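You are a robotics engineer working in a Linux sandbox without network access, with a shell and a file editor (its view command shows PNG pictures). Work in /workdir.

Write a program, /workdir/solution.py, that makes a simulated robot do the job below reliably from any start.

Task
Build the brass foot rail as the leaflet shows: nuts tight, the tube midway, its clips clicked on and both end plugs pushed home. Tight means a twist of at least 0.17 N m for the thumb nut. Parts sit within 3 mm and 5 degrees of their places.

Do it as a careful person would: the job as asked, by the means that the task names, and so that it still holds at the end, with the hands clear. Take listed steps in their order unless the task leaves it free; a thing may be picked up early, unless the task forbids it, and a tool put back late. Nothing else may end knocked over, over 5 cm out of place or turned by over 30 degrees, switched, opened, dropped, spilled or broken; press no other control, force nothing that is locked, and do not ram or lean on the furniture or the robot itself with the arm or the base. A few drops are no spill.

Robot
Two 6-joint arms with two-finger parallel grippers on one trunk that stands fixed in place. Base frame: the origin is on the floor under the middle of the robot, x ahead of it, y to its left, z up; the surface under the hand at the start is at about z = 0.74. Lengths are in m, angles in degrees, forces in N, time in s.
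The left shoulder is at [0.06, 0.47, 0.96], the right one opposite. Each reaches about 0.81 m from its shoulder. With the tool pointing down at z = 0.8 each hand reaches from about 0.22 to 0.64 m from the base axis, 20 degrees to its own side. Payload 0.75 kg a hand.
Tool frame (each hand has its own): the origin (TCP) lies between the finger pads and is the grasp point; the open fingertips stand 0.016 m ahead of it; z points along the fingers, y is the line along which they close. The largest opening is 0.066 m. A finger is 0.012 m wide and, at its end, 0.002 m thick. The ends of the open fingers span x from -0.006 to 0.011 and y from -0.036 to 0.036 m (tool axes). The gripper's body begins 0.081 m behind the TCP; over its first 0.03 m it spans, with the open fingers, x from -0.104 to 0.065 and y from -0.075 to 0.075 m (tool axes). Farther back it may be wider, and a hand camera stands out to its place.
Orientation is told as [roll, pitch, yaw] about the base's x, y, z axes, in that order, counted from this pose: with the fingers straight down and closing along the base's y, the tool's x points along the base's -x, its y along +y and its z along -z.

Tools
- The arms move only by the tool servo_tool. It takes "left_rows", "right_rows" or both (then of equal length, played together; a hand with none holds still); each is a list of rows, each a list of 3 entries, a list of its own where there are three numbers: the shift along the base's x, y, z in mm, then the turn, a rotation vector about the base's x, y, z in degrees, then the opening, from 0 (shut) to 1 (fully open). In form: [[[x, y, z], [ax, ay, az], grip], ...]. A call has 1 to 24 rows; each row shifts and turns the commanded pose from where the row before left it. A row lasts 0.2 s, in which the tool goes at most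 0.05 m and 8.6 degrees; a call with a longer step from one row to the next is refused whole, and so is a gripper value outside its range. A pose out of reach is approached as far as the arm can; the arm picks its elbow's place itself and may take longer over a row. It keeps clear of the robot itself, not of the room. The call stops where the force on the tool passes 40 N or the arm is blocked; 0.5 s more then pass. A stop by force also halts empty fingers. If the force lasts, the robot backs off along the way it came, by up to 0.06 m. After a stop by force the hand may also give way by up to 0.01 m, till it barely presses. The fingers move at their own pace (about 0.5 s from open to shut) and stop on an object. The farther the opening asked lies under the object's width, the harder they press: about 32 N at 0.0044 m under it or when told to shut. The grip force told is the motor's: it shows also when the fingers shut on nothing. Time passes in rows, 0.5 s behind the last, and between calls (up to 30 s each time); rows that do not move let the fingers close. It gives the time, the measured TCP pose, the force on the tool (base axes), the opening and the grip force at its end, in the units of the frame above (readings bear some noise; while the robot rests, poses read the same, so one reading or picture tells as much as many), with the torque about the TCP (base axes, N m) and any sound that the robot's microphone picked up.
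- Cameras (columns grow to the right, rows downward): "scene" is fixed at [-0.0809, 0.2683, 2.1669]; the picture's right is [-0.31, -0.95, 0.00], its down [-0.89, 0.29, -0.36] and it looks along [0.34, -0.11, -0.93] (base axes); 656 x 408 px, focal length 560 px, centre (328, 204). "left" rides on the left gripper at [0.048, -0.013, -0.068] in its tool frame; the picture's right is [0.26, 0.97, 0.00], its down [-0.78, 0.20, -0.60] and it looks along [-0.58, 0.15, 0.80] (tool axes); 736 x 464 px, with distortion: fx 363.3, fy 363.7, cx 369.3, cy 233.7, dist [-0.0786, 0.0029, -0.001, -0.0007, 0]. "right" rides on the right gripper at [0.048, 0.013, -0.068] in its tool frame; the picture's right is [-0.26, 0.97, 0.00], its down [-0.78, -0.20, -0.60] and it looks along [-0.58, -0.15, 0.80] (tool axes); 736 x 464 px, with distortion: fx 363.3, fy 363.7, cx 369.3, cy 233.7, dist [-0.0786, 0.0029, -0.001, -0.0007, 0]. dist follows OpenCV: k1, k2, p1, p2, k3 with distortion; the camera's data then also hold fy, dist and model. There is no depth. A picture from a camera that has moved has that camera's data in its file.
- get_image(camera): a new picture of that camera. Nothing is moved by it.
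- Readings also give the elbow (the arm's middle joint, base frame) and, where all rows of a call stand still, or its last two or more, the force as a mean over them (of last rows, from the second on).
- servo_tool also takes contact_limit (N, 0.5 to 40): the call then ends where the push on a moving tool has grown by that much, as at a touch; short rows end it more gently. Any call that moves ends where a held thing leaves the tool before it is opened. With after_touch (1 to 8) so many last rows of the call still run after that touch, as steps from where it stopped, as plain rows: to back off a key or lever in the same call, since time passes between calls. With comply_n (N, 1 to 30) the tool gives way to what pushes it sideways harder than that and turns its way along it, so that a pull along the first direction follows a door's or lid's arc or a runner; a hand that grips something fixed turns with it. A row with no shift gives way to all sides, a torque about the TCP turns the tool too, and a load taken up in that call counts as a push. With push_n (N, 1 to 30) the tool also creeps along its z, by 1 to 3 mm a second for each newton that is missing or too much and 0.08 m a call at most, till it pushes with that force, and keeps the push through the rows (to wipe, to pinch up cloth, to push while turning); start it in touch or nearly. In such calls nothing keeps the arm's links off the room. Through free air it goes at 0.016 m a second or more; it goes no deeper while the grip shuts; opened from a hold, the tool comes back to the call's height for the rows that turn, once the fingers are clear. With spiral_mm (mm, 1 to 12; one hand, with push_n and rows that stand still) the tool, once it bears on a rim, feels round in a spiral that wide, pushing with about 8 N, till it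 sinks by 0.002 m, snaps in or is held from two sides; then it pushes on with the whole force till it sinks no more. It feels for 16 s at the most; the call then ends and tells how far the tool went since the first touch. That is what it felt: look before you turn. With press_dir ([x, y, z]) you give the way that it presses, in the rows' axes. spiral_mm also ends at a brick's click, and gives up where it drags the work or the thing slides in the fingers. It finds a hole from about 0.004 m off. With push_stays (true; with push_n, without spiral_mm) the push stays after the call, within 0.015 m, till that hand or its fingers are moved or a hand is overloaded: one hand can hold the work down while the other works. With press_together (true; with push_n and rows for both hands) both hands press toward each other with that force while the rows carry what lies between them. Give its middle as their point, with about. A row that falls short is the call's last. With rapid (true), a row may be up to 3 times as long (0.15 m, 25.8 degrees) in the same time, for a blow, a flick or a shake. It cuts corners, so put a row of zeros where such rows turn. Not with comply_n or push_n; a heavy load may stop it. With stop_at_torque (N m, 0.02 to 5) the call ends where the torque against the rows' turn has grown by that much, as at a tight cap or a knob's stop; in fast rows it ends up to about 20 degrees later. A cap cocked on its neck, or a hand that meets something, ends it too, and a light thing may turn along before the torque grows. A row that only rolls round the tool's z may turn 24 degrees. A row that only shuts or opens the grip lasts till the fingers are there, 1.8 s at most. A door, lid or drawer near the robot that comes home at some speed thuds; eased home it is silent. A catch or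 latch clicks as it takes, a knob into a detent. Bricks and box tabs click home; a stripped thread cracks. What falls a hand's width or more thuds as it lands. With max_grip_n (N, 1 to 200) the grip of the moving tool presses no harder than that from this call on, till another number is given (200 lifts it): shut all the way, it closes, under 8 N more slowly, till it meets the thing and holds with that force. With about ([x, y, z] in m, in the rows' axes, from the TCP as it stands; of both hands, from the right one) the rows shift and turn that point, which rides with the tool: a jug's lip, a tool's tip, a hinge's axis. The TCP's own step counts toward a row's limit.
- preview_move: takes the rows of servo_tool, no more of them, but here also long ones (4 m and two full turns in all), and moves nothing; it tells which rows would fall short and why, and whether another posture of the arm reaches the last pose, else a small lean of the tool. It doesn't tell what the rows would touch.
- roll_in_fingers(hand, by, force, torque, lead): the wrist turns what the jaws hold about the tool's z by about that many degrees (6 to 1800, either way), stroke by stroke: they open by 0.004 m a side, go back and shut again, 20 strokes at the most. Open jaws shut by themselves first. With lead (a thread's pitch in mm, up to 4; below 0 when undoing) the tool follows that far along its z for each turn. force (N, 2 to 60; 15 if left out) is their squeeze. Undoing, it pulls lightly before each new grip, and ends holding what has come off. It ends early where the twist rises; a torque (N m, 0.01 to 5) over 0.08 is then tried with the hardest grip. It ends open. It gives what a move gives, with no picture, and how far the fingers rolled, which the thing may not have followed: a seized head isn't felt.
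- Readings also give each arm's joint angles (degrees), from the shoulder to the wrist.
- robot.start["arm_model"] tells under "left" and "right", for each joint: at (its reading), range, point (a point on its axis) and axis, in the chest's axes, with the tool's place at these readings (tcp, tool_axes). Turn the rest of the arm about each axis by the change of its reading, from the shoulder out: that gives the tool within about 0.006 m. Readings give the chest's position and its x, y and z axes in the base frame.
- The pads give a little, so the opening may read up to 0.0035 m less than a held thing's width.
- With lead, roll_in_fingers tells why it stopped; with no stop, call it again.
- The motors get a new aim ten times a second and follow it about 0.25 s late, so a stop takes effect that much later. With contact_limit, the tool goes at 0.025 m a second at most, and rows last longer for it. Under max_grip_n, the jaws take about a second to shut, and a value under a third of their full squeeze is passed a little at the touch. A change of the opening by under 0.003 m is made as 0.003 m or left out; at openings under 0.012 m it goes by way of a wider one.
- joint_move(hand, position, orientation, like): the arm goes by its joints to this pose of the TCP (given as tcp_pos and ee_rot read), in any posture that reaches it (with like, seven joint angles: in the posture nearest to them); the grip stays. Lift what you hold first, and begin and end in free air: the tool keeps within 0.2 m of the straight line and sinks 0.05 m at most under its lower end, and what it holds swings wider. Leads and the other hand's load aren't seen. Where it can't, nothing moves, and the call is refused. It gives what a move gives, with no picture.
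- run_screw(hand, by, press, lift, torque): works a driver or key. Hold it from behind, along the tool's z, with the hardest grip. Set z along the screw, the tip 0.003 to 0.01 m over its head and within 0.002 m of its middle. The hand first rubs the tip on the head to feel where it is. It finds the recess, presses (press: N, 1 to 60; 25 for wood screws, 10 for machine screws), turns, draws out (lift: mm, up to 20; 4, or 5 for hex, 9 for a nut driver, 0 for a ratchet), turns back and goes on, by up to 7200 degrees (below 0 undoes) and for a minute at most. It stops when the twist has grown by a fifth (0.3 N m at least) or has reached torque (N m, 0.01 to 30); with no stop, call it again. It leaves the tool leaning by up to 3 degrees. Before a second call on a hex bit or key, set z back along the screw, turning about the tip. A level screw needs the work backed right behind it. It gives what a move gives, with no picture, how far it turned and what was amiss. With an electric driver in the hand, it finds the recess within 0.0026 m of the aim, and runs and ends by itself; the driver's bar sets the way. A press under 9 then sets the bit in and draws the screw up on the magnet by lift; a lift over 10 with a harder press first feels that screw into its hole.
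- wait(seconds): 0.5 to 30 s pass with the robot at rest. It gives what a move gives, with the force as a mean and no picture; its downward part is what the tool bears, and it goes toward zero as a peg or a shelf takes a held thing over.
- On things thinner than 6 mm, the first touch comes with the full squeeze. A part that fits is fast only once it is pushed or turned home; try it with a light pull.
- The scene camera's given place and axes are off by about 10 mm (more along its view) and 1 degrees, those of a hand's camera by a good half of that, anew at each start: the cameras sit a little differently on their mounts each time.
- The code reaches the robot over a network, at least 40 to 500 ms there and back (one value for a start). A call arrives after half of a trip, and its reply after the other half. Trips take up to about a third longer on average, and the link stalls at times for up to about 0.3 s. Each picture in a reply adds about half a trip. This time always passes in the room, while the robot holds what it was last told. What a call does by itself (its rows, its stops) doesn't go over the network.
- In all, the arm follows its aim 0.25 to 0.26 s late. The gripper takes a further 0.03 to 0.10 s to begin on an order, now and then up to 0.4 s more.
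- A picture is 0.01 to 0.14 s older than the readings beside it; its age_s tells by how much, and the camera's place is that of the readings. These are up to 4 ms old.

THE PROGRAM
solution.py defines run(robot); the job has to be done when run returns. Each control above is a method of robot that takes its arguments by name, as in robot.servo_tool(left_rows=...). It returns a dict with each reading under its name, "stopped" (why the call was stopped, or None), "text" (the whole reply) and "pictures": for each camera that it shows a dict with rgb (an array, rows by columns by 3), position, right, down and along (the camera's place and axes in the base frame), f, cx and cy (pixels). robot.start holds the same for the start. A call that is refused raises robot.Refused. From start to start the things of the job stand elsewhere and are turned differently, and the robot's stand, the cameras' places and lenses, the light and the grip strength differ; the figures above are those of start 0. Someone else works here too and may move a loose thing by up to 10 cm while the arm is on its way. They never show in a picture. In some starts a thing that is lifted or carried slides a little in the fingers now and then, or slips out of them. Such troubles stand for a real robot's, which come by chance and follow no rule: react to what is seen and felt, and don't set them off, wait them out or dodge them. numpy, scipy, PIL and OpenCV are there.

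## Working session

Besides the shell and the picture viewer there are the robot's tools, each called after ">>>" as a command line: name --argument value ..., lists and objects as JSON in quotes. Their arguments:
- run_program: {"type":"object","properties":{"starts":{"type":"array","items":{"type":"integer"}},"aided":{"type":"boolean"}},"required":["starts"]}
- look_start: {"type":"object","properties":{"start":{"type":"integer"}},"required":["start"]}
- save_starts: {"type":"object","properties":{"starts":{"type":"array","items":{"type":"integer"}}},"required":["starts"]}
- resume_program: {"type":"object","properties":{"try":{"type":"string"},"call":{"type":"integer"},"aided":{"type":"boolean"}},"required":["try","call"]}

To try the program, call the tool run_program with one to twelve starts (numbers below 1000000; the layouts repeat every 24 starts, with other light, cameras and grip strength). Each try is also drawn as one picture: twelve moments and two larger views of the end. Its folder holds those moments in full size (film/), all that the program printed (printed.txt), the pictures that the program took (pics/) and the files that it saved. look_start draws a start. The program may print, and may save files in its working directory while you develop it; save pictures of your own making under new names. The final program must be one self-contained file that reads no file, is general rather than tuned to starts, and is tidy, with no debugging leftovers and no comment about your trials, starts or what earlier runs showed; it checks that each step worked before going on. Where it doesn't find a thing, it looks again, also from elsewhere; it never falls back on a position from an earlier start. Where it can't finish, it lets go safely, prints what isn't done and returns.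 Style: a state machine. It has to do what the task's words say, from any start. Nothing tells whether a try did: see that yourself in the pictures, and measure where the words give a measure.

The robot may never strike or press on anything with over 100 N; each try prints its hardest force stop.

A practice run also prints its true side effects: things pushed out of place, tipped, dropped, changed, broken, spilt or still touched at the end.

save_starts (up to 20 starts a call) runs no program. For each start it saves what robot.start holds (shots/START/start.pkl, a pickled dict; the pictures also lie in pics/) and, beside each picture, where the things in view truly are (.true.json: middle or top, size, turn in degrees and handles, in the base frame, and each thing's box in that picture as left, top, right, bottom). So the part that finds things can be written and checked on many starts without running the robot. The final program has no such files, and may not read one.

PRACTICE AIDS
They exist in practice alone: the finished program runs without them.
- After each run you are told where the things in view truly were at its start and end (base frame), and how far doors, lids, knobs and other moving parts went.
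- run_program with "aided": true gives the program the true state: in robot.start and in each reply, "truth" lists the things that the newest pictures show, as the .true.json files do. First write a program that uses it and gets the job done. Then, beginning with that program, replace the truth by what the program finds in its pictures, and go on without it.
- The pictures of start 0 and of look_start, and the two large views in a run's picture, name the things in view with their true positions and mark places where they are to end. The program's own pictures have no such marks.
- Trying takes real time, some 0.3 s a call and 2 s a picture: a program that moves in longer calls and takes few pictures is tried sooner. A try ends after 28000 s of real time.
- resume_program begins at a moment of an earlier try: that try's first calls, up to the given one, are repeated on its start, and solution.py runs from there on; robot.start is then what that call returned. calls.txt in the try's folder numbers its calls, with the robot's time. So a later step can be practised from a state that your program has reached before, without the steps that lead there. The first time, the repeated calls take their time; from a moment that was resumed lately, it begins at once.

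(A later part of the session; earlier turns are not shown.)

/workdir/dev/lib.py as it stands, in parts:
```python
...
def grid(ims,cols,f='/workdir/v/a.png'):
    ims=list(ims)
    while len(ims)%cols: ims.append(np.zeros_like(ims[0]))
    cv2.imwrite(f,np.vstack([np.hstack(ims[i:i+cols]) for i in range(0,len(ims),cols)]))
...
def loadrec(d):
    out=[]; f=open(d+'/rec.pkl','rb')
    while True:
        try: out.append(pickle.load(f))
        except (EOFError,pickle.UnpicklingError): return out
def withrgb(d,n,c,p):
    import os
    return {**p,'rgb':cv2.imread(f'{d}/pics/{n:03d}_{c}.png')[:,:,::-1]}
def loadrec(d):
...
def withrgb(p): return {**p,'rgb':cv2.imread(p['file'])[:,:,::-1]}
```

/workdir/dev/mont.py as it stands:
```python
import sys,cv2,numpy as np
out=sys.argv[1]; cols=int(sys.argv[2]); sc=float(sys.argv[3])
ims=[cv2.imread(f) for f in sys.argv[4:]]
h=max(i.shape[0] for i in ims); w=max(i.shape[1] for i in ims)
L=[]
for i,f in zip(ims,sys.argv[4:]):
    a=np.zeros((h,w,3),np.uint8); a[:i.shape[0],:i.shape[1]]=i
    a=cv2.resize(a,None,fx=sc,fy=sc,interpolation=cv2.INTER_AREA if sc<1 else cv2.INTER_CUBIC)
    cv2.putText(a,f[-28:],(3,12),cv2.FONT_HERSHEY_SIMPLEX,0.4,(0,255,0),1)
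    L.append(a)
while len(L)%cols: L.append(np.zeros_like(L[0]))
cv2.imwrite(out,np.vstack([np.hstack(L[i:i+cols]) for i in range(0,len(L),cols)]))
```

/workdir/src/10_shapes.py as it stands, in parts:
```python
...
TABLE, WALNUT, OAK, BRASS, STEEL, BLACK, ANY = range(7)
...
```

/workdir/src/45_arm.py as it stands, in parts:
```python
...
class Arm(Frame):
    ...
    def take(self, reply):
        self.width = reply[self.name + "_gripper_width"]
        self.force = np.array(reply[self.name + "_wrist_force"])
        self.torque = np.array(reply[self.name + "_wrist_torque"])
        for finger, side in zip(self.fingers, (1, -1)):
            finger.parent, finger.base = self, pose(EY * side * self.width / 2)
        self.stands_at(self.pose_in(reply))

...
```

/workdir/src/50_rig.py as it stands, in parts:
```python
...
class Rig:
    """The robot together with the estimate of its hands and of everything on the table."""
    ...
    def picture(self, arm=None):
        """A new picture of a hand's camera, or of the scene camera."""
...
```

>>> run_program --starts '[46,47,36,34,28,37,31,42,24,35,25,43]' --aided true

```text
start 46: the program ran to its end; ended at 41 s after 28 calls; force stops 0; side effects: none; picture: runs/028_start46/film.png
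truly, at the start (base frame, m): oak block middle [0.364, 0.398, 0.749], turned -99.0 degrees; rail bracket middle [0.417, -0.206, 0.766], turned -2.0 degrees; oak block middle [0.443, 0.532, 0.749], turned -15.0 degrees; rail bracket middle [0.591, -0.231, 0.766], turned -163.0 degrees; brass tube middle [0.33, 0.07, 0.771], turned 180.0 degrees; end plug middle [0.606, -0.058, 0.762], turned 32.0 degrees; end plug middle [0.575, -0.329, 0.762], turned 52.0 degrees; thumb nut middle [0.377, 0.251, 0.746], turned 175.0 degrees; thumb nut middle [0.273, 0.303, 0.746], turned 167.0 degrees; thumb nut middle [0.258, 0.187, 0.746], turned 45.0 degrees; thumb nut middle [0.402, 0.032, 0.746], turned -69.0 degrees; saddle clip middle [0.481, 0.365, 0.757], turned 69.0 degrees; saddle clip middle [0.571, 0.457, 0.757], turned -110.0 degrees
truly, at the end (base frame, m): oak block middle [0.364, 0.398, 0.749], turned -99.0 degrees; rail bracket middle [0.417, -0.206, 0.766], turned -2.0 degrees; oak block middle [0.443, 0.532, 0.749], turned -15.0 degrees; rail bracket middle [0.591, -0.231, 0.766], turned -163.0 degrees; brass tube middle [0.33, 0.07, 0.771], turned 180.0 degrees; end plug middle [0.606, -0.058, 0.762], turned 32.0 degrees; end plug middle [0.575, -0.329, 0.762], turned 52.0 degrees; thumb nut middle [0.377, 0.251, 0.746], turned 175.0 degrees; thumb nut middle [0.273, 0.303, 0.746], turned 167.0 degrees; thumb nut middle [0.258, 0.187, 0.746], turned 45.0 degrees; thumb nut middle [0.402, 0.032, 0.746], turned -69.0 degrees; saddle clip middle [0.481, 0.365, 0.757], turned 69.0 degrees; saddle clip middle [0.571, 0.457, 0.757], turned -110.0 degrees; leaflet middle [0.787, 0.093, 0.873], turned -86.0 degrees

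start 47: the program ran to its end; ended at 26 s after 28 calls; force stops 0; side effects: none; picture: runs/028_start47/film.png
truly, at the start (base frame, m): oak block middle [0.342, 0.397, 0.749], turned -84.0 degrees; rail bracket middle [0.331, -0.26, 0.766], turned 4.0 degrees; oak block middle [0.685, 0.373, 0.749], turned 142.0 degrees; rail bracket middle [0.404, -0.099, 0.766], turned -94.0 degrees; brass tube middle [0.33, 0.07, 0.771], turned 180.0 degrees; end plug middle [0.564, -0.196, 0.762], turned -24.0 degrees; end plug middle [0.505, -0.346, 0.762], turned 138.0 degrees; thumb nut middle [0.273, 0.299, 0.746], turned 177.0 degrees; thumb nut middle [0.437, 0.287, 0.746], turned -110.0 degrees; thumb nut middle [0.277, 0.018, 0.746], turned -44.0 degrees; thumb nut middle [0.589, -0.019, 0.746], turned -104.0 degrees; saddle clip middle [0.499, 0.365, 0.757], turned -131.0 degrees; saddle clip middle [0.424, 0.45, 0.757], turned -105.0 degrees; leaflet middle [0.749, 0.056, 0.873], turned -85.0 degrees
truly, at the end (base frame, m): oak block middle [0.342, 0.397, 0.749], turned -84.0 degrees; rail bracket middle [0.331, -0.26, 0.766], turned 4.0 degrees; oak block middle [0.685, 0.373, 0.749], turned 142.0 degrees; rail bracket middle [0.404, -0.099, 0.766], turned -94.0 degrees; brass tube middle [0.33, 0.07, 0.771], turned 180.0 degrees; end plug middle [0.564, -0.196, 0.762], turned -24.0 degrees; end plug middle [0.505, -0.346, 0.762], turned 138.0 degrees; thumb nut middle [0.273, 0.299, 0.746], turned 177.0 degrees; thumb nut middle [0.437, 0.287, 0.746], turned -110.0 degrees; thumb nut middle [0.277, 0.018, 0.746], turned -44.0 degrees; thumb nut middle [0.589, -0.019, 0.746], turned -104.0 degrees; saddle clip middle [0.499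, 0.365, 0.757], turned -131.0 degrees; leaflet middle [0.749, 0.056, 0.873], turned -85.0 degrees

start 36: the program ran to its end; ended at 34 s after 28 calls; force stops 0; side effects: none; picture: runs/028_start36/film.png
truly, at the start (base frame, m): oak block middle [0.312, 0.19, 0.749], turned -89.0 degrees; rail bracket middle [0.306, -0.463, 0.766], turned 127.0 degrees; oak block middle [0.446, 0.227, 0.749], turned 144.0 degrees; rail bracket middle [0.441, -0.478, 0.766], turned 85.0 degrees; brass tube middle [0.33, -0.13, 0.771], turned -180.0 degrees; end plug middle [0.592, -0.325, 0.762], turned 11.0 degrees; end plug middle [0.614, -0.453, 0.762], turned -18.0 degrees; thumb nut middle [0.423, -0.301, 0.746], turned -135.0 degrees; thumb nut middle [0.274, 0.05, 0.746], turned 93.0 degrees; thumb nut middle [0.254, -0.005, 0.746], turned -102.0 degrees; thumb nut middle [0.265, -0.195, 0.746], turned -116.0 degrees; saddle clip middle [0.72, 0.235, 0.757], turned 158.0 degrees; saddle clip middle [0.566, 0.237, 0.757], turned -26.0 degrees; leaflet middle [0.743, -0.05, 0.873], turned -90.0 degrees
truly, at the end (base frame, m): oak block middle [0.312, 0.19, 0.749], turned -89.0 degrees; rail bracket middle [0.306, -0.463, 0.766], turned 127.0 degrees; oak block middle [0.446, 0.227, 0.749], turned 144.0 degrees; rail bracket middle [0.441, -0.478, 0.766], turned 85.0 degrees; brass tube middle [0.33, -0.13, 0.771], turned -180.0 degrees; end plug middle [0.592, -0.325, 0.762], turned 11.0 degrees; end plug middle [0.614, -0.453, 0.762], turned -18.0 degrees; thumb nut middle [0.423, -0.301, 0.746], turned -135.0 degrees; thumb nut middle [0.274, 0.05, 0.746], turned 93.0 degrees; thumb nut middle [0.254, -0.005, 0.746], turned -102.0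 degrees; thumb nut middle [0.265, -0.195, 0.746], turned -116.0 degrees; saddle clip middle [0.72, 0.235, 0.757], turned 158.0 degrees; saddle clip middle [0.566, 0.237, 0.757], turned -26.0 degrees; leaflet middle [0.743, -0.05, 0.873], turned -90.0 degrees

start 34: the program ran to its end; ended at 40 s after 28 calls; force stops 0; side effects: none; picture: runs/028_start34/film.png
truly, at the start (base frame, m): oak block middle [0.407, 0.362, 0.749], turned 87.0 degrees; rail bracket middle [0.644, -0.362, 0.766], turned 140.0 degrees; oak block middle [0.503, 0.306, 0.749], turned -96.0 degrees; rail bracket middle [0.392, -0.36, 0.766], turned -115.0 degrees; brass tube middle [0.43, -0.03, 0.771], turned -180.0 degrees; end plug middle [0.683, -0.202, 0.762], turned -1.0 degrees; end plug middle [0.63, -0.519, 0.762], turned 93.0 degrees; thumb nut middle [0.568, 0.215, 0.746], turned -159.0 degrees; thumb nut middle [0.496, -0.199, 0.746], turned -153.0 degrees; thumb nut middle [0.503, 0.2, 0.746], turned -26.0 degrees; thumb nut middle [0.51, -0.086, 0.746], turned -22.0 degrees; saddle clip middle [0.698, 0.307, 0.757], turned -171.0 degrees; saddle clip middle [0.699, 0.473, 0.757], turned 130.0 degrees
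truly, at the end (base frame, m): oak block middle [0.407, 0.362, 0.749], turned 87.0 degrees; rail bracket middle [0.644, -0.362, 0.766], turned 140.0 degrees; oak block middle [0.503, 0.306, 0.749], turned -96.0 degrees; rail bracket middle [0.392, -0.36, 0.766], turned -115.0 degrees; brass tube middle [0.43, -0.03, 0.771], turned -180.0 degrees; end plug middle [0.683, -0.202, 0.762], turned -1.0 degrees; end plug middle [0.63, -0.519, 0.762], turned 93.0 degrees; thumb nut middle [0.568, 0.215, 0.746], turned -159.0 degrees; thumb nut middle [0.496, -0.199, 0.746], turned -153.0 degrees; thumb nut middle [0.503, 0.2, 0.746], turned -26.0 degrees; thumb nut middle [0.51, -0.086, 0.746], turned -22.0 degrees; saddle clip middle [0.698, 0.307, 0.757], turned -171.0 degrees; saddle clip middle [0.699, 0.473, 0.757], turned 130.0 degrees; leaflet middle [0.832, -0.111, 0.873], turned -91.0 degrees

start 28: the program ran to its end; ended at 27 s after 28 calls; force stops 0; side effects: none; picture: runs/028_start28/film.png
truly, at the start (base frame, m): oak block middle [0.348, 0.382, 0.749], turned -83.0 degrees; rail bracket middle [0.326, -0.321, 0.766], turned -80.0 degrees; oak block middle [0.502, 0.324, 0.749], turned 85.0 degrees; rail bracket middle [0.459, -0.265, 0.766], turned -75.0 degrees; brass tube middle [0.38, 0.02, 0.771], turned 180.0 degrees; end plug middle [0.488, -0.123, 0.762], turned -152.0 degrees; end plug middle [0.616, -0.481, 0.762], turned -42.0 degrees; thumb nut middle [0.638, -0.053, 0.746], turned -129.0 degrees; thumb nut middle [0.657, -0.136, 0.746], turned 158.0 degrees; thumb nut middle [0.329, 0.141, 0.746], turned -108.0 degrees; thumb nut middle [0.32, -0.109, 0.746], turned 112.0 degrees; saddle clip middle [0.441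, 0.042, 0.757], turned -22.0 degrees; saddle clip middle [0.554, 0.454, 0.757], turned 146.0 degrees
truly, at the end (base frame, m): oak block middle [0.348, 0.382, 0.749], turned -83.0 degrees; rail bracket middle [0.326, -0.321, 0.766], turned -80.0 degrees; oak block middle [0.502, 0.324, 0.749], turned 85.0 degrees; rail bracket middle [0.459, -0.265, 0.766], turned -75.0 degrees; brass tube middle [0.38, 0.02, 0.771], turned 180.0 degrees; end plug middle [0.488, -0.123, 0.762], turned -152.0 degrees; end plug middle [0.616, -0.481, 0.762], turned -42.0 degrees; thumb nut middle [0.638, -0.053, 0.746], turned -129.0 degrees; thumb nut middle [0.657, -0.136, 0.746], turned 158.0 degrees; thumb nut middle [0.329, 0.141, 0.746], turned -108.0 degrees; thumb nut middle [0.32, -0.109, 0.746], turned 112.0 degrees; saddle clip middle [0.441, 0.042, 0.757], turned -22.0 degrees; saddle clip middle [0.554, 0.454, 0.757], turned 146.0 degrees; leaflet middle [0.809, 0.07, 0.873], turned -95.0 degrees

start 37: the program ran to its end; ended at 39 s after 28 calls; force stops 0; side effects: none; picture: runs/028_start37/film.png
truly, at the start (base frame, m): oak block middle [0.394, 0.399, 0.749], turned -105.0 degrees; rail bracket middle [0.287, -0.16, 0.766], turned 75.0 degrees; oak block middle [0.607, 0.463, 0.749], turned -96.0 degrees; rail bracket middle [0.404, -0.24, 0.766], turned -111.0 degrees; brass tube middle [0.38, 0.07, 0.771], turned 180.0 degrees; end plug middle [0.67, -0.22, 0.762], turned -180.0 degrees; end plug middle [0.525, -0.303, 0.762], turned -93.0 degrees; thumb nut middle [0.314, 0.055, 0.746], turned 94.0 degrees; thumb nut middle [0.447, -0.054, 0.746], turned -41.0 degrees; thumb nut middle [0.642, -0.147, 0.746], turned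 -23.0 degrees; thumb nut middle [0.434, 0.153, 0.746], turned -124.0 degrees; saddle clip middle [0.313, 0.314, 0.757], turned 153.0 degrees; saddle clip middle [0.475, 0.553, 0.757], turned 4.0 degrees
truly, at the end (base frame, m): oak block middle [0.394, 0.399, 0.749], turned -105.0 degrees; rail bracket middle [0.287, -0.16, 0.766], turned 75.0 degrees; oak block middle [0.607, 0.463, 0.749], turned -96.0 degrees; rail bracket middle [0.404, -0.24, 0.766], turned -111.0 degrees; brass tube middle [0.38, 0.07, 0.771], turned 180.0 degrees; end plug middle [0.67, -0.22, 0.762], turned -180.0 degrees; end plug middle [0.525, -0.303, 0.762], turned -93.0 degrees; thumb nut middle [0.314, 0.055, 0.746], turned 94.0 degrees; thumb nut middle [0.447, -0.054, 0.746], turned -41.0 degrees; thumb nut middle [0.642, -0.147, 0.746], turned -23.0 degrees; thumb nut middle [0.434, 0.153, 0.746], turned -124.0 degrees; saddle clip middle [0.313, 0.314, 0.757], turned 153.0 degrees; saddle clip middle [0.475, 0.553, 0.757], turned 4.0 degrees; leaflet middle [0.772, 0.154, 0.873], turned -96.0 degrees

start 31: the program ran to its end; ended at 37 s after 28 calls; force stops 0; side effects: none; picture: runs/028_start31/film.png
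truly, at the start (base frame, m): oak block middle [0.344, 0.322, 0.749], turned 17.0 degrees; rail bracket middle [0.358, -0.424, 0.766], turned -93.0 degrees; oak block middle [0.497, 0.287, 0.749], turned -73.0 degrees; rail bracket middle [0.482, -0.407, 0.766], turned -71.0 degrees; brass tube middle [0.38, -0.08, 0.771], turned 180.0 degrees; end plug middle [0.639, -0.433, 0.762], turned -84.0 degrees; end plug middle [0.566, -0.543, 0.762], turned -17.0 degrees; thumb nut middle [0.441, -0.274, 0.746], turned 74.0 degrees; thumb nut middle [0.437, -0.03, 0.746], turned -112.0 degrees; thumb nut middle [0.584, -0.376, 0.746], turned -65.0 degrees; thumb nut middle [0.317, -0.307, 0.746], turned -101.0 degrees; saddle clip middle [0.693, 0.229, 0.757], turned -139.0 degrees; saddle clip middle [0.73, 0.344, 0.757], turned 14.0 degrees
truly, at the end (base frame, m): oak block middle [0.344, 0.322, 0.749], turned 17.0 degrees; rail bracket middle [0.358, -0.424, 0.766], turned -93.0 degrees; oak block middle [0.497, 0.287, 0.749], turned -73.0 degrees; rail bracket middle [0.482, -0.407, 0.766], turned -71.0 degrees; brass tube middle [0.38, -0.08, 0.771], turned 180.0 degrees; end plug middle [0.639, -0.433, 0.762], turned -84.0 degrees; end plug middle [0.566, -0.543, 0.762], turned -17.0 degrees; thumb nut middle [0.441, -0.274, 0.746], turned 74.0 degrees; thumb nut middle [0.437, -0.03, 0.746], turned -112.0 degrees; thumb nut middle [0.584, -0.376, 0.746], turned -65.0 degrees; thumb nut middle [0.317, -0.307, 0.746], turned -101.0 degrees; saddle clip middle [0.693, 0.229, 0.757], turned -139.0 degrees; saddle clip middle [0.73, 0.344, 0.757], turned 14.0 degrees; leaflet middle [0.789, -0.07, 0.873], turned -106.0 degrees

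start 42: the program ran to its end; ended at 37 s after 28 calls; force stops 0; side effects: none; picture: runs/028_start42/film.png
truly, at the start (base frame, m): oak block middle [0.338, 0.222, 0.749], turned -136.0 degrees; rail bracket middle [0.305, -0.512, 0.766], turned -115.0 degrees; oak block middle [0.723, 0.229, 0.749], turned 111.0 degrees; rail bracket middle [0.663, -0.554, 0.766], turned -2.0 degrees; brass tube middle [0.33, -0.13, 0.771], turned 180.0 degrees; end plug middle [0.548, -0.435, 0.762], turned -104.0 degrees; end plug middle [0.399, -0.485, 0.762], turned 33.0 degrees; thumb nut middle [0.264, 0.029, 0.746], turned 173.0 degrees; thumb nut middle [0.602, -0.071, 0.746], turned -96.0 degrees; thumb nut middle [0.614, -0.206, 0.746], turned 112.0 degrees; thumb nut middle [0.438, -0.086, 0.746], turned 54.0 degrees; saddle clip middle [0.447, 0.111, 0.757], turned 167.0 degrees; saddle clip middle [0.416, 0.339, 0.757], turned -29.0 degrees
truly, at the end (base frame, m): oak block middle [0.338, 0.222, 0.749], turned -136.0 degrees; rail bracket middle [0.305, -0.512, 0.766], turned -115.0 degrees; oak block middle [0.723, 0.229, 0.749], turned 111.0 degrees; rail bracket middle [0.663, -0.554, 0.766], turned -2.0 degrees; brass tube middle [0.33, -0.13, 0.771], turned 180.0 degrees; end plug middle [0.548, -0.435, 0.762], turned -104.0 degrees; end plug middle [0.399, -0.485, 0.762], turned 33.0 degrees; thumb nut middle [0.264, 0.029, 0.746], turned 173.0 degrees; thumb nut middle [0.602, -0.071, 0.746], turned -96.0 degrees; thumb nut middle [0.614, -0.206, 0.746], turned 112.0 degrees; thumb nut middle [0.438, -0.086, 0.746], turned 54.0 degrees; saddle clip middle [0.447, 0.111, 0.757], turned 167.0 degrees; saddle clip middle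 [0.416, 0.339, 0.757], turned -29.0 degrees; leaflet middle [0.785, -0.102, 0.873], turned -78.0 degrees

start 24: the program ran to its end; ended at 38 s after 28 calls; force stops 0; side effects: none; picture: runs/028_start24/film.png
truly, at the start (base frame, m): oak block middle [0.361, 0.494, 0.749], turned -170.0 degrees; rail bracket middle [0.354, -0.321, 0.766], turned 84.0 degrees; oak block middle [0.481, 0.334, 0.749], turned -6.0 degrees; rail bracket middle [0.634, -0.275, 0.766], turned -19.0 degrees; brass tube middle [0.33, 0.07, 0.771], turned 180.0 degrees; end plug middle [0.494, -0.229, 0.762], turned 51.0 degrees; end plug middle [0.545, -0.39, 0.762], turned -135.0 degrees; thumb nut middle [0.263, 0.152, 0.746], turned 33.0 degrees; thumb nut middle [0.62, -0.119, 0.746], turned 6.0 degrees; thumb nut middle [0.414, -0.075, 0.746], turned 20.0 degrees; thumb nut middle [0.434, 0.203, 0.746], turned -53.0 degrees; saddle clip middle [0.638, 0.413, 0.757], turned -98.0 degrees; saddle clip middle [0.549, 0.537, 0.757], turned 62.0 degrees
truly, at the end (base frame, m): oak block middle [0.361, 0.494, 0.749], turned -170.0 degrees; rail bracket middle [0.354, -0.321, 0.766], turned 84.0 degrees; oak block middle [0.481, 0.334, 0.749], turned -6.0 degrees; rail bracket middle [0.634, -0.275, 0.766], turned -19.0 degrees; brass tube middle [0.33, 0.07, 0.771], turned 180.0 degrees; end plug middle [0.494, -0.229, 0.762], turned 51.0 degrees; end plug middle [0.545, -0.39, 0.762], turned -135.0 degrees; thumb nut middle [0.263, 0.152, 0.746], turned 33.0 degrees; thumb nut middle [0.62, -0.119, 0.746], turned 6.0 degrees; thumb nut middle [0.414, -0.075, 0.746], turned 20.0 degrees; thumb nut middle [0.434, 0.203, 0.746], turned -53.0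 degrees; saddle clip middle [0.638, 0.413, 0.757], turned -98.0 degrees; saddle clip middle [0.549, 0.537, 0.757], turned 62.0 degrees; leaflet middle [0.778, 0.14, 0.873], turned -100.0 degrees

start 35: the program ran to its end; ended at 41 s after 28 calls; force stops 0; side effects: none; picture: runs/028_start35/film.png
truly, at the start (base frame, m): oak block middle [0.383, 0.501, 0.749], turned -93.0 degrees; rail bracket middle [0.341, -0.193, 0.766], turned -91.0 degrees; oak block middle [0.641, 0.528, 0.749], turned -153.0 degrees; rail bracket middle [0.444, -0.299, 0.766], turned -91.0 degrees; brass tube middle [0.33, 0.12, 0.771], turned -180.0 degrees; end plug middle [0.642, -0.101, 0.762], turned -43.0 degrees; end plug middle [0.538, -0.199, 0.762], turned 5.0 degrees; thumb nut middle [0.28, 0.248, 0.746], turned 128.0 degrees; thumb nut middle [0.438, 0.186, 0.746], turned 58.0 degrees; thumb nut middle [0.379, 0.116, 0.746], turned -93.0 degrees; thumb nut middle [0.604, 0.087, 0.746], turned -15.0 degrees; saddle clip middle [0.488, 0.371, 0.757], turned 110.0 degrees; saddle clip middle [0.412, 0.35, 0.757], turned 140.0 degrees
truly, at the end (base frame, m): oak block middle [0.383, 0.501, 0.749], turned -93.0 degrees; rail bracket middle [0.341, -0.193, 0.766], turned -91.0 degrees; oak block middle [0.641, 0.528, 0.749], turned -153.0 degrees; rail bracket middle [0.444, -0.299, 0.766], turned -91.0 degrees; brass tube middle [0.33, 0.12, 0.771], turned -180.0 degrees; end plug middle [0.642, -0.101, 0.762], turned -43.0 degrees; end plug middle [0.538, -0.199, 0.762], turned 5.0 degrees; thumb nut middle [0.28, 0.248, 0.746], turned 128.0 degrees; thumb nut middle [0.438, 0.186, 0.746], turned 58.0 degrees; thumb nut middle [0.379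, 0.116, 0.746], turned -93.0 degrees; thumb nut middle [0.604, 0.087, 0.746], turned -15.0 degrees; saddle clip middle [0.488, 0.371, 0.757], turned 110.0 degrees; saddle clip middle [0.412, 0.35, 0.757], turned 140.0 degrees; leaflet middle [0.755, 0.162, 0.873], turned -89.0 degrees

start 25: the program ran to its end; ended at 27 s after 28 calls; force stops 0; side effects: none; picture: runs/028_start25/film.png
truly, at the start (base frame, m): oak block middle [0.303, 0.236, 0.749], turned -103.0 degrees; rail bracket middle [0.385, -0.436, 0.766], turned -131.0 degrees; oak block middle [0.68, 0.263, 0.749], turned 65.0 degrees; rail bracket middle [0.591, -0.26, 0.766], turned 92.0 degrees; brass tube middle [0.33, -0.13, 0.771], turned 180.0 degrees; end plug middle [0.695, -0.419, 0.762], turned -55.0 degrees; end plug middle [0.589, -0.46, 0.762], turned 131.0 degrees; thumb nut middle [0.272, -0.131, 0.746], turned 173.0 degrees; thumb nut middle [0.434, -0.025, 0.746], turned 12.0 degrees; thumb nut middle [0.385, -0.303, 0.746], turned 61.0 degrees; thumb nut middle [0.39, -0.021, 0.746], turned -111.0 degrees; saddle clip middle [0.396, 0.189, 0.757], turned -173.0 degrees; saddle clip middle [0.419, 0.272, 0.757], turned 134.0 degrees; leaflet middle [0.749, -0.065, 0.873], turned -93.0 degrees
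truly, at the end (base frame, m): oak block middle [0.303, 0.236, 0.749], turned -103.0 degrees; rail bracket middle [0.385, -0.436, 0.766], turned -131.0 degrees; oak block middle [0.68, 0.263, 0.749], turned 65.0 degrees; rail bracket middle [0.591, -0.26, 0.766], turned 92.0 degrees; brass tube middle [0.33, -0.13, 0.771], turned 180.0 degrees; end plug middle [0.695, -0.419, 0.762], turned -55.0 degrees; end plug middle [0.589, -0.46, 0.762], turned 131.0 degrees; thumb nut middle [0.272, -0.131, 0.746], turned 173.0 degrees; thumb nut middle [0.434, -0.025, 0.746], turned 12.0 degrees; thumb nut middle [0.385, -0.303, 0.746], turned 61.0 degrees; thumb nut middle [0.39, -0.021, 0.746], turned -111.0 degrees; saddle clip middle [0.396, 0.189, 0.757], turned -173.0 degrees; saddle clip middle [0.419, 0.272, 0.757], turned 134.0 degrees; leaflet middle [0.749, -0.065, 0.873], turned -93.0 degrees

start 43: the program ran to its end; ended at 31 s after 28 calls; force stops 0; side effects: none; picture: runs/028_start43/film.png
truly, at the start (base frame, m): oak block middle [0.39, 0.366, 0.749], turned -95.0 degrees; rail bracket middle [0.414, -0.427, 0.766], turned 90.0 degrees; oak block middle [0.623, 0.303, 0.749], turned -104.0 degrees; rail bracket middle [0.529, -0.367, 0.766], turned -7.0 degrees; brass tube middle [0.43, -0.03, 0.771], turned 180.0 degrees; end plug middle [0.755, -0.224, 0.762], turned 75.0 degrees; end plug middle [0.589, -0.441, 0.762], turned -164.0 degrees; thumb nut middle [0.534, 0.075, 0.746], turned -150.0 degrees; thumb nut middle [0.531, 0.136, 0.746], turned -153.0 degrees; thumb nut middle [0.378, 0.131, 0.746], turned 5.0 degrees; thumb nut middle [0.663, -0.279, 0.746], turned -46.0 degrees; saddle clip middle [0.534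, 0.202, 0.757], turned -52.0 degrees; saddle clip middle [0.501, 0.399, 0.757], turned 41.0 degrees
truly, at the end (base frame, m): oak block middle [0.39, 0.366, 0.749], turned -95.0 degrees; rail bracket middle [0.414, -0.427, 0.766], turned 90.0 degrees; oak block middle [0.623, 0.303, 0.749], turned -104.0 degrees; rail bracket middle [0.529, -0.367, 0.766], turned -7.0 degrees; brass tube middle [0.43, -0.03, 0.771], turned 180.0 degrees; end plug middle [0.755, -0.224, 0.762], turned 75.0 degrees; end plug middle [0.589, -0.441, 0.762], turned -164.0 degrees; thumb nut middle [0.534, 0.075, 0.746], turned -150.0 degrees; thumb nut middle [0.531, 0.136, 0.746], turned -153.0 degrees; thumb nut middle [0.378, 0.131, 0.746], turned 5.0 degrees; thumb nut middle [0.663, -0.279, 0.746], turned -46.0 degrees; saddle clip middle [0.534, 0.202, 0.757], turned -52.0 degrees; saddle clip middle [0.501, 0.399, 0.757], turned 41.0 degrees; leaflet middle [0.851, 0.052, 0.873], turned -78.0 degrees
```

```bash
cd /workdir; ls runs/028_start46/pics | tr '\n' ' '; python3 dev/mont.py v/a.png 3 0.62 $(for s in 46 47 36 34 28 31 42 35 43; do ls runs/028_start$s/pics/*_scene.png | tail -1; done)
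```

```text
000_left.json 000_left.png 000_right.json 000_right.png 000_scene.json 000_scene.png 005_scene.json 005_scene.png 007_left.json 007_left.png 008_right.json 008_right.png 010_left.json 010_left.png 012_right.json 012_right.png 014_left.json 014_left.png 015_right.json 015_right.png 018_left.json 018_left.png 019_right.json 019_right.png 021_left.json 021_left.png 023_right.json 023_right.png 025_left.json 025_left.png 026_right.json 026_right.png 029_left.json 029_left.png 030_right.json 030_right.png 033_left.json 033_left.png 034_right.json 034_right.png 
```

View /workdir/v/a.png

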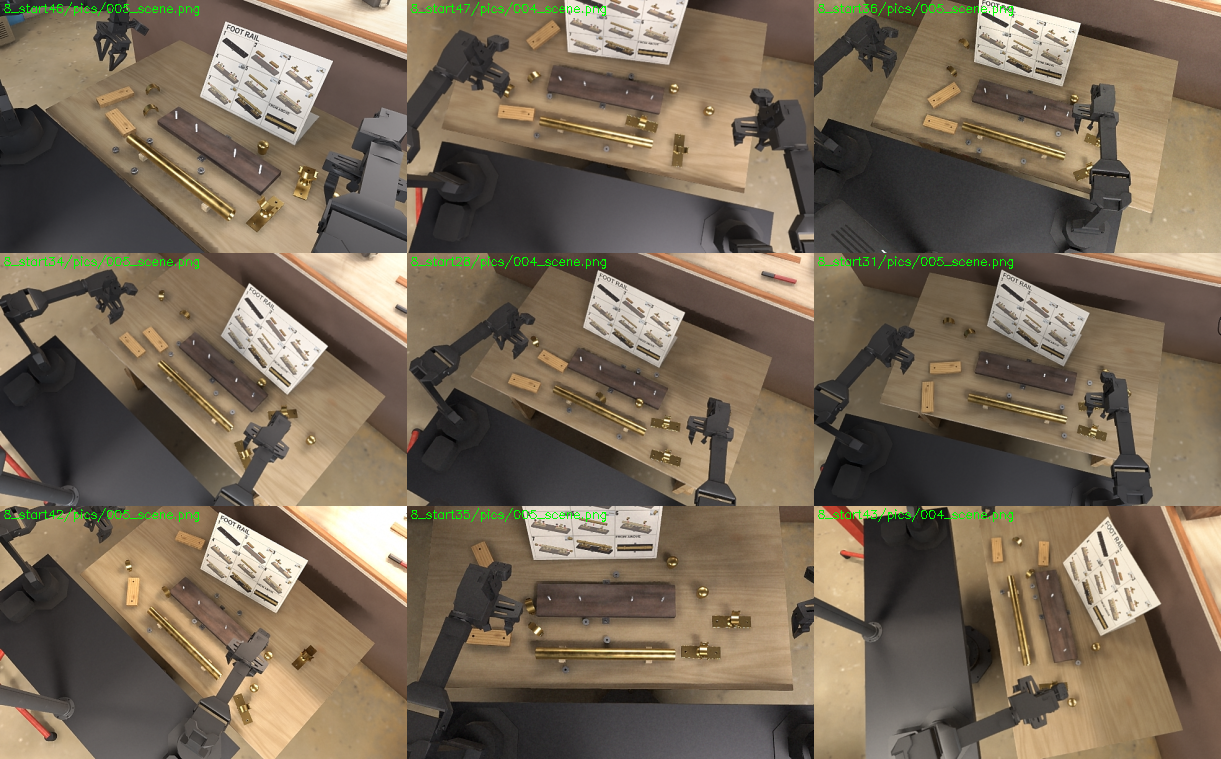

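```bash
cd /workdir; python3 dev/mont.py v/a.png 4 0.42 $(ls runs/028_start34/pics/*_left.png | tail -6) $(ls runs/028_start34/pics/*_right.png | tail -6)
```

```text
(no output)
```

View /workdir/v/a.png

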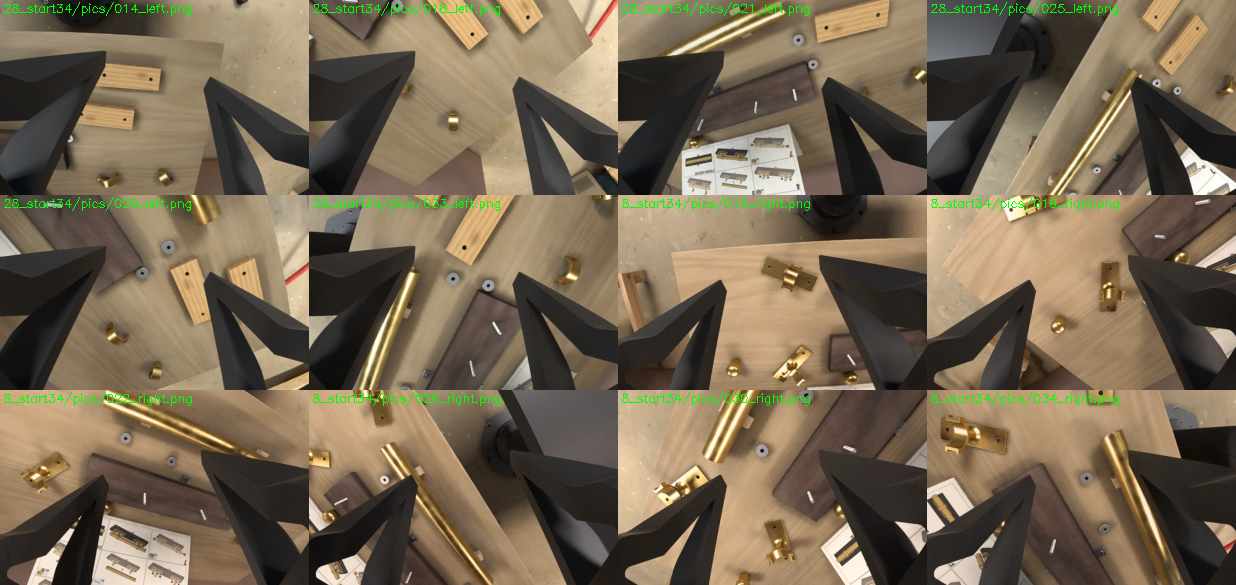

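```bash
cd /workdir; cat > dev/pics.py <<'E'
exec(open('/workdir/dev/lib.py').read())
class Still:
    """replays the pictures of a run: for rig,arm,picture in frames(dir)"""
    def __init__(s,d): s.R=[e for e in loadrec(d) if e[0]!='note']; st=dict(s.R[0][2]); s.start=st; s.next=None
    def get_image(s,camera): return {'pictures':{camera:withrgb(s.next)}}
def frames(d,want=lambda k,c:True):
    rb=Still(d); rig=Rig(rb); k=0; rig.truth={}
    for n,a,r in rb.R:
        for t in r.get('truth',()): rig.truth[tuple(t['centre'])]=t
    for n,a,r in rb.R[1:]:
        if n=='get_image':
            c=a['camera']; rb.next=r['pictures'][c]; arm=None if c=='scene' else getattr(rig,c)
            if want(k,c): yield rig,k,arm,rig.picture(arm)
            k+=1
        elif 'refused' not in r: rig.take(r)
E
cat > dev/t26.py <<'E'
exec(open('/workdir/dev/pics.py').read())
ims=[]
for s,ks in ((46,(0,10)),(42,(0,9)),(31,(0,13)),(43,(0,16))):
    for rig,k,arm,p in frames(f'runs/028_start{s}',lambda k,c:k in ks):
        m=p.material; f=np.dstack([m[STEEL],m[BRASS],m[OAK]]); f=np.maximum(f,(m[WALNUT]//3)[...,None])
        for im in (p.rgb[:,:,::-1].astype(np.uint8),f): ims.append(cv2.resize(im,(330,208),interpolation=cv2.INTER_AREA))
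grid(ims,4)
E
python3 dev/t26.py
```

```text
(no output)
```

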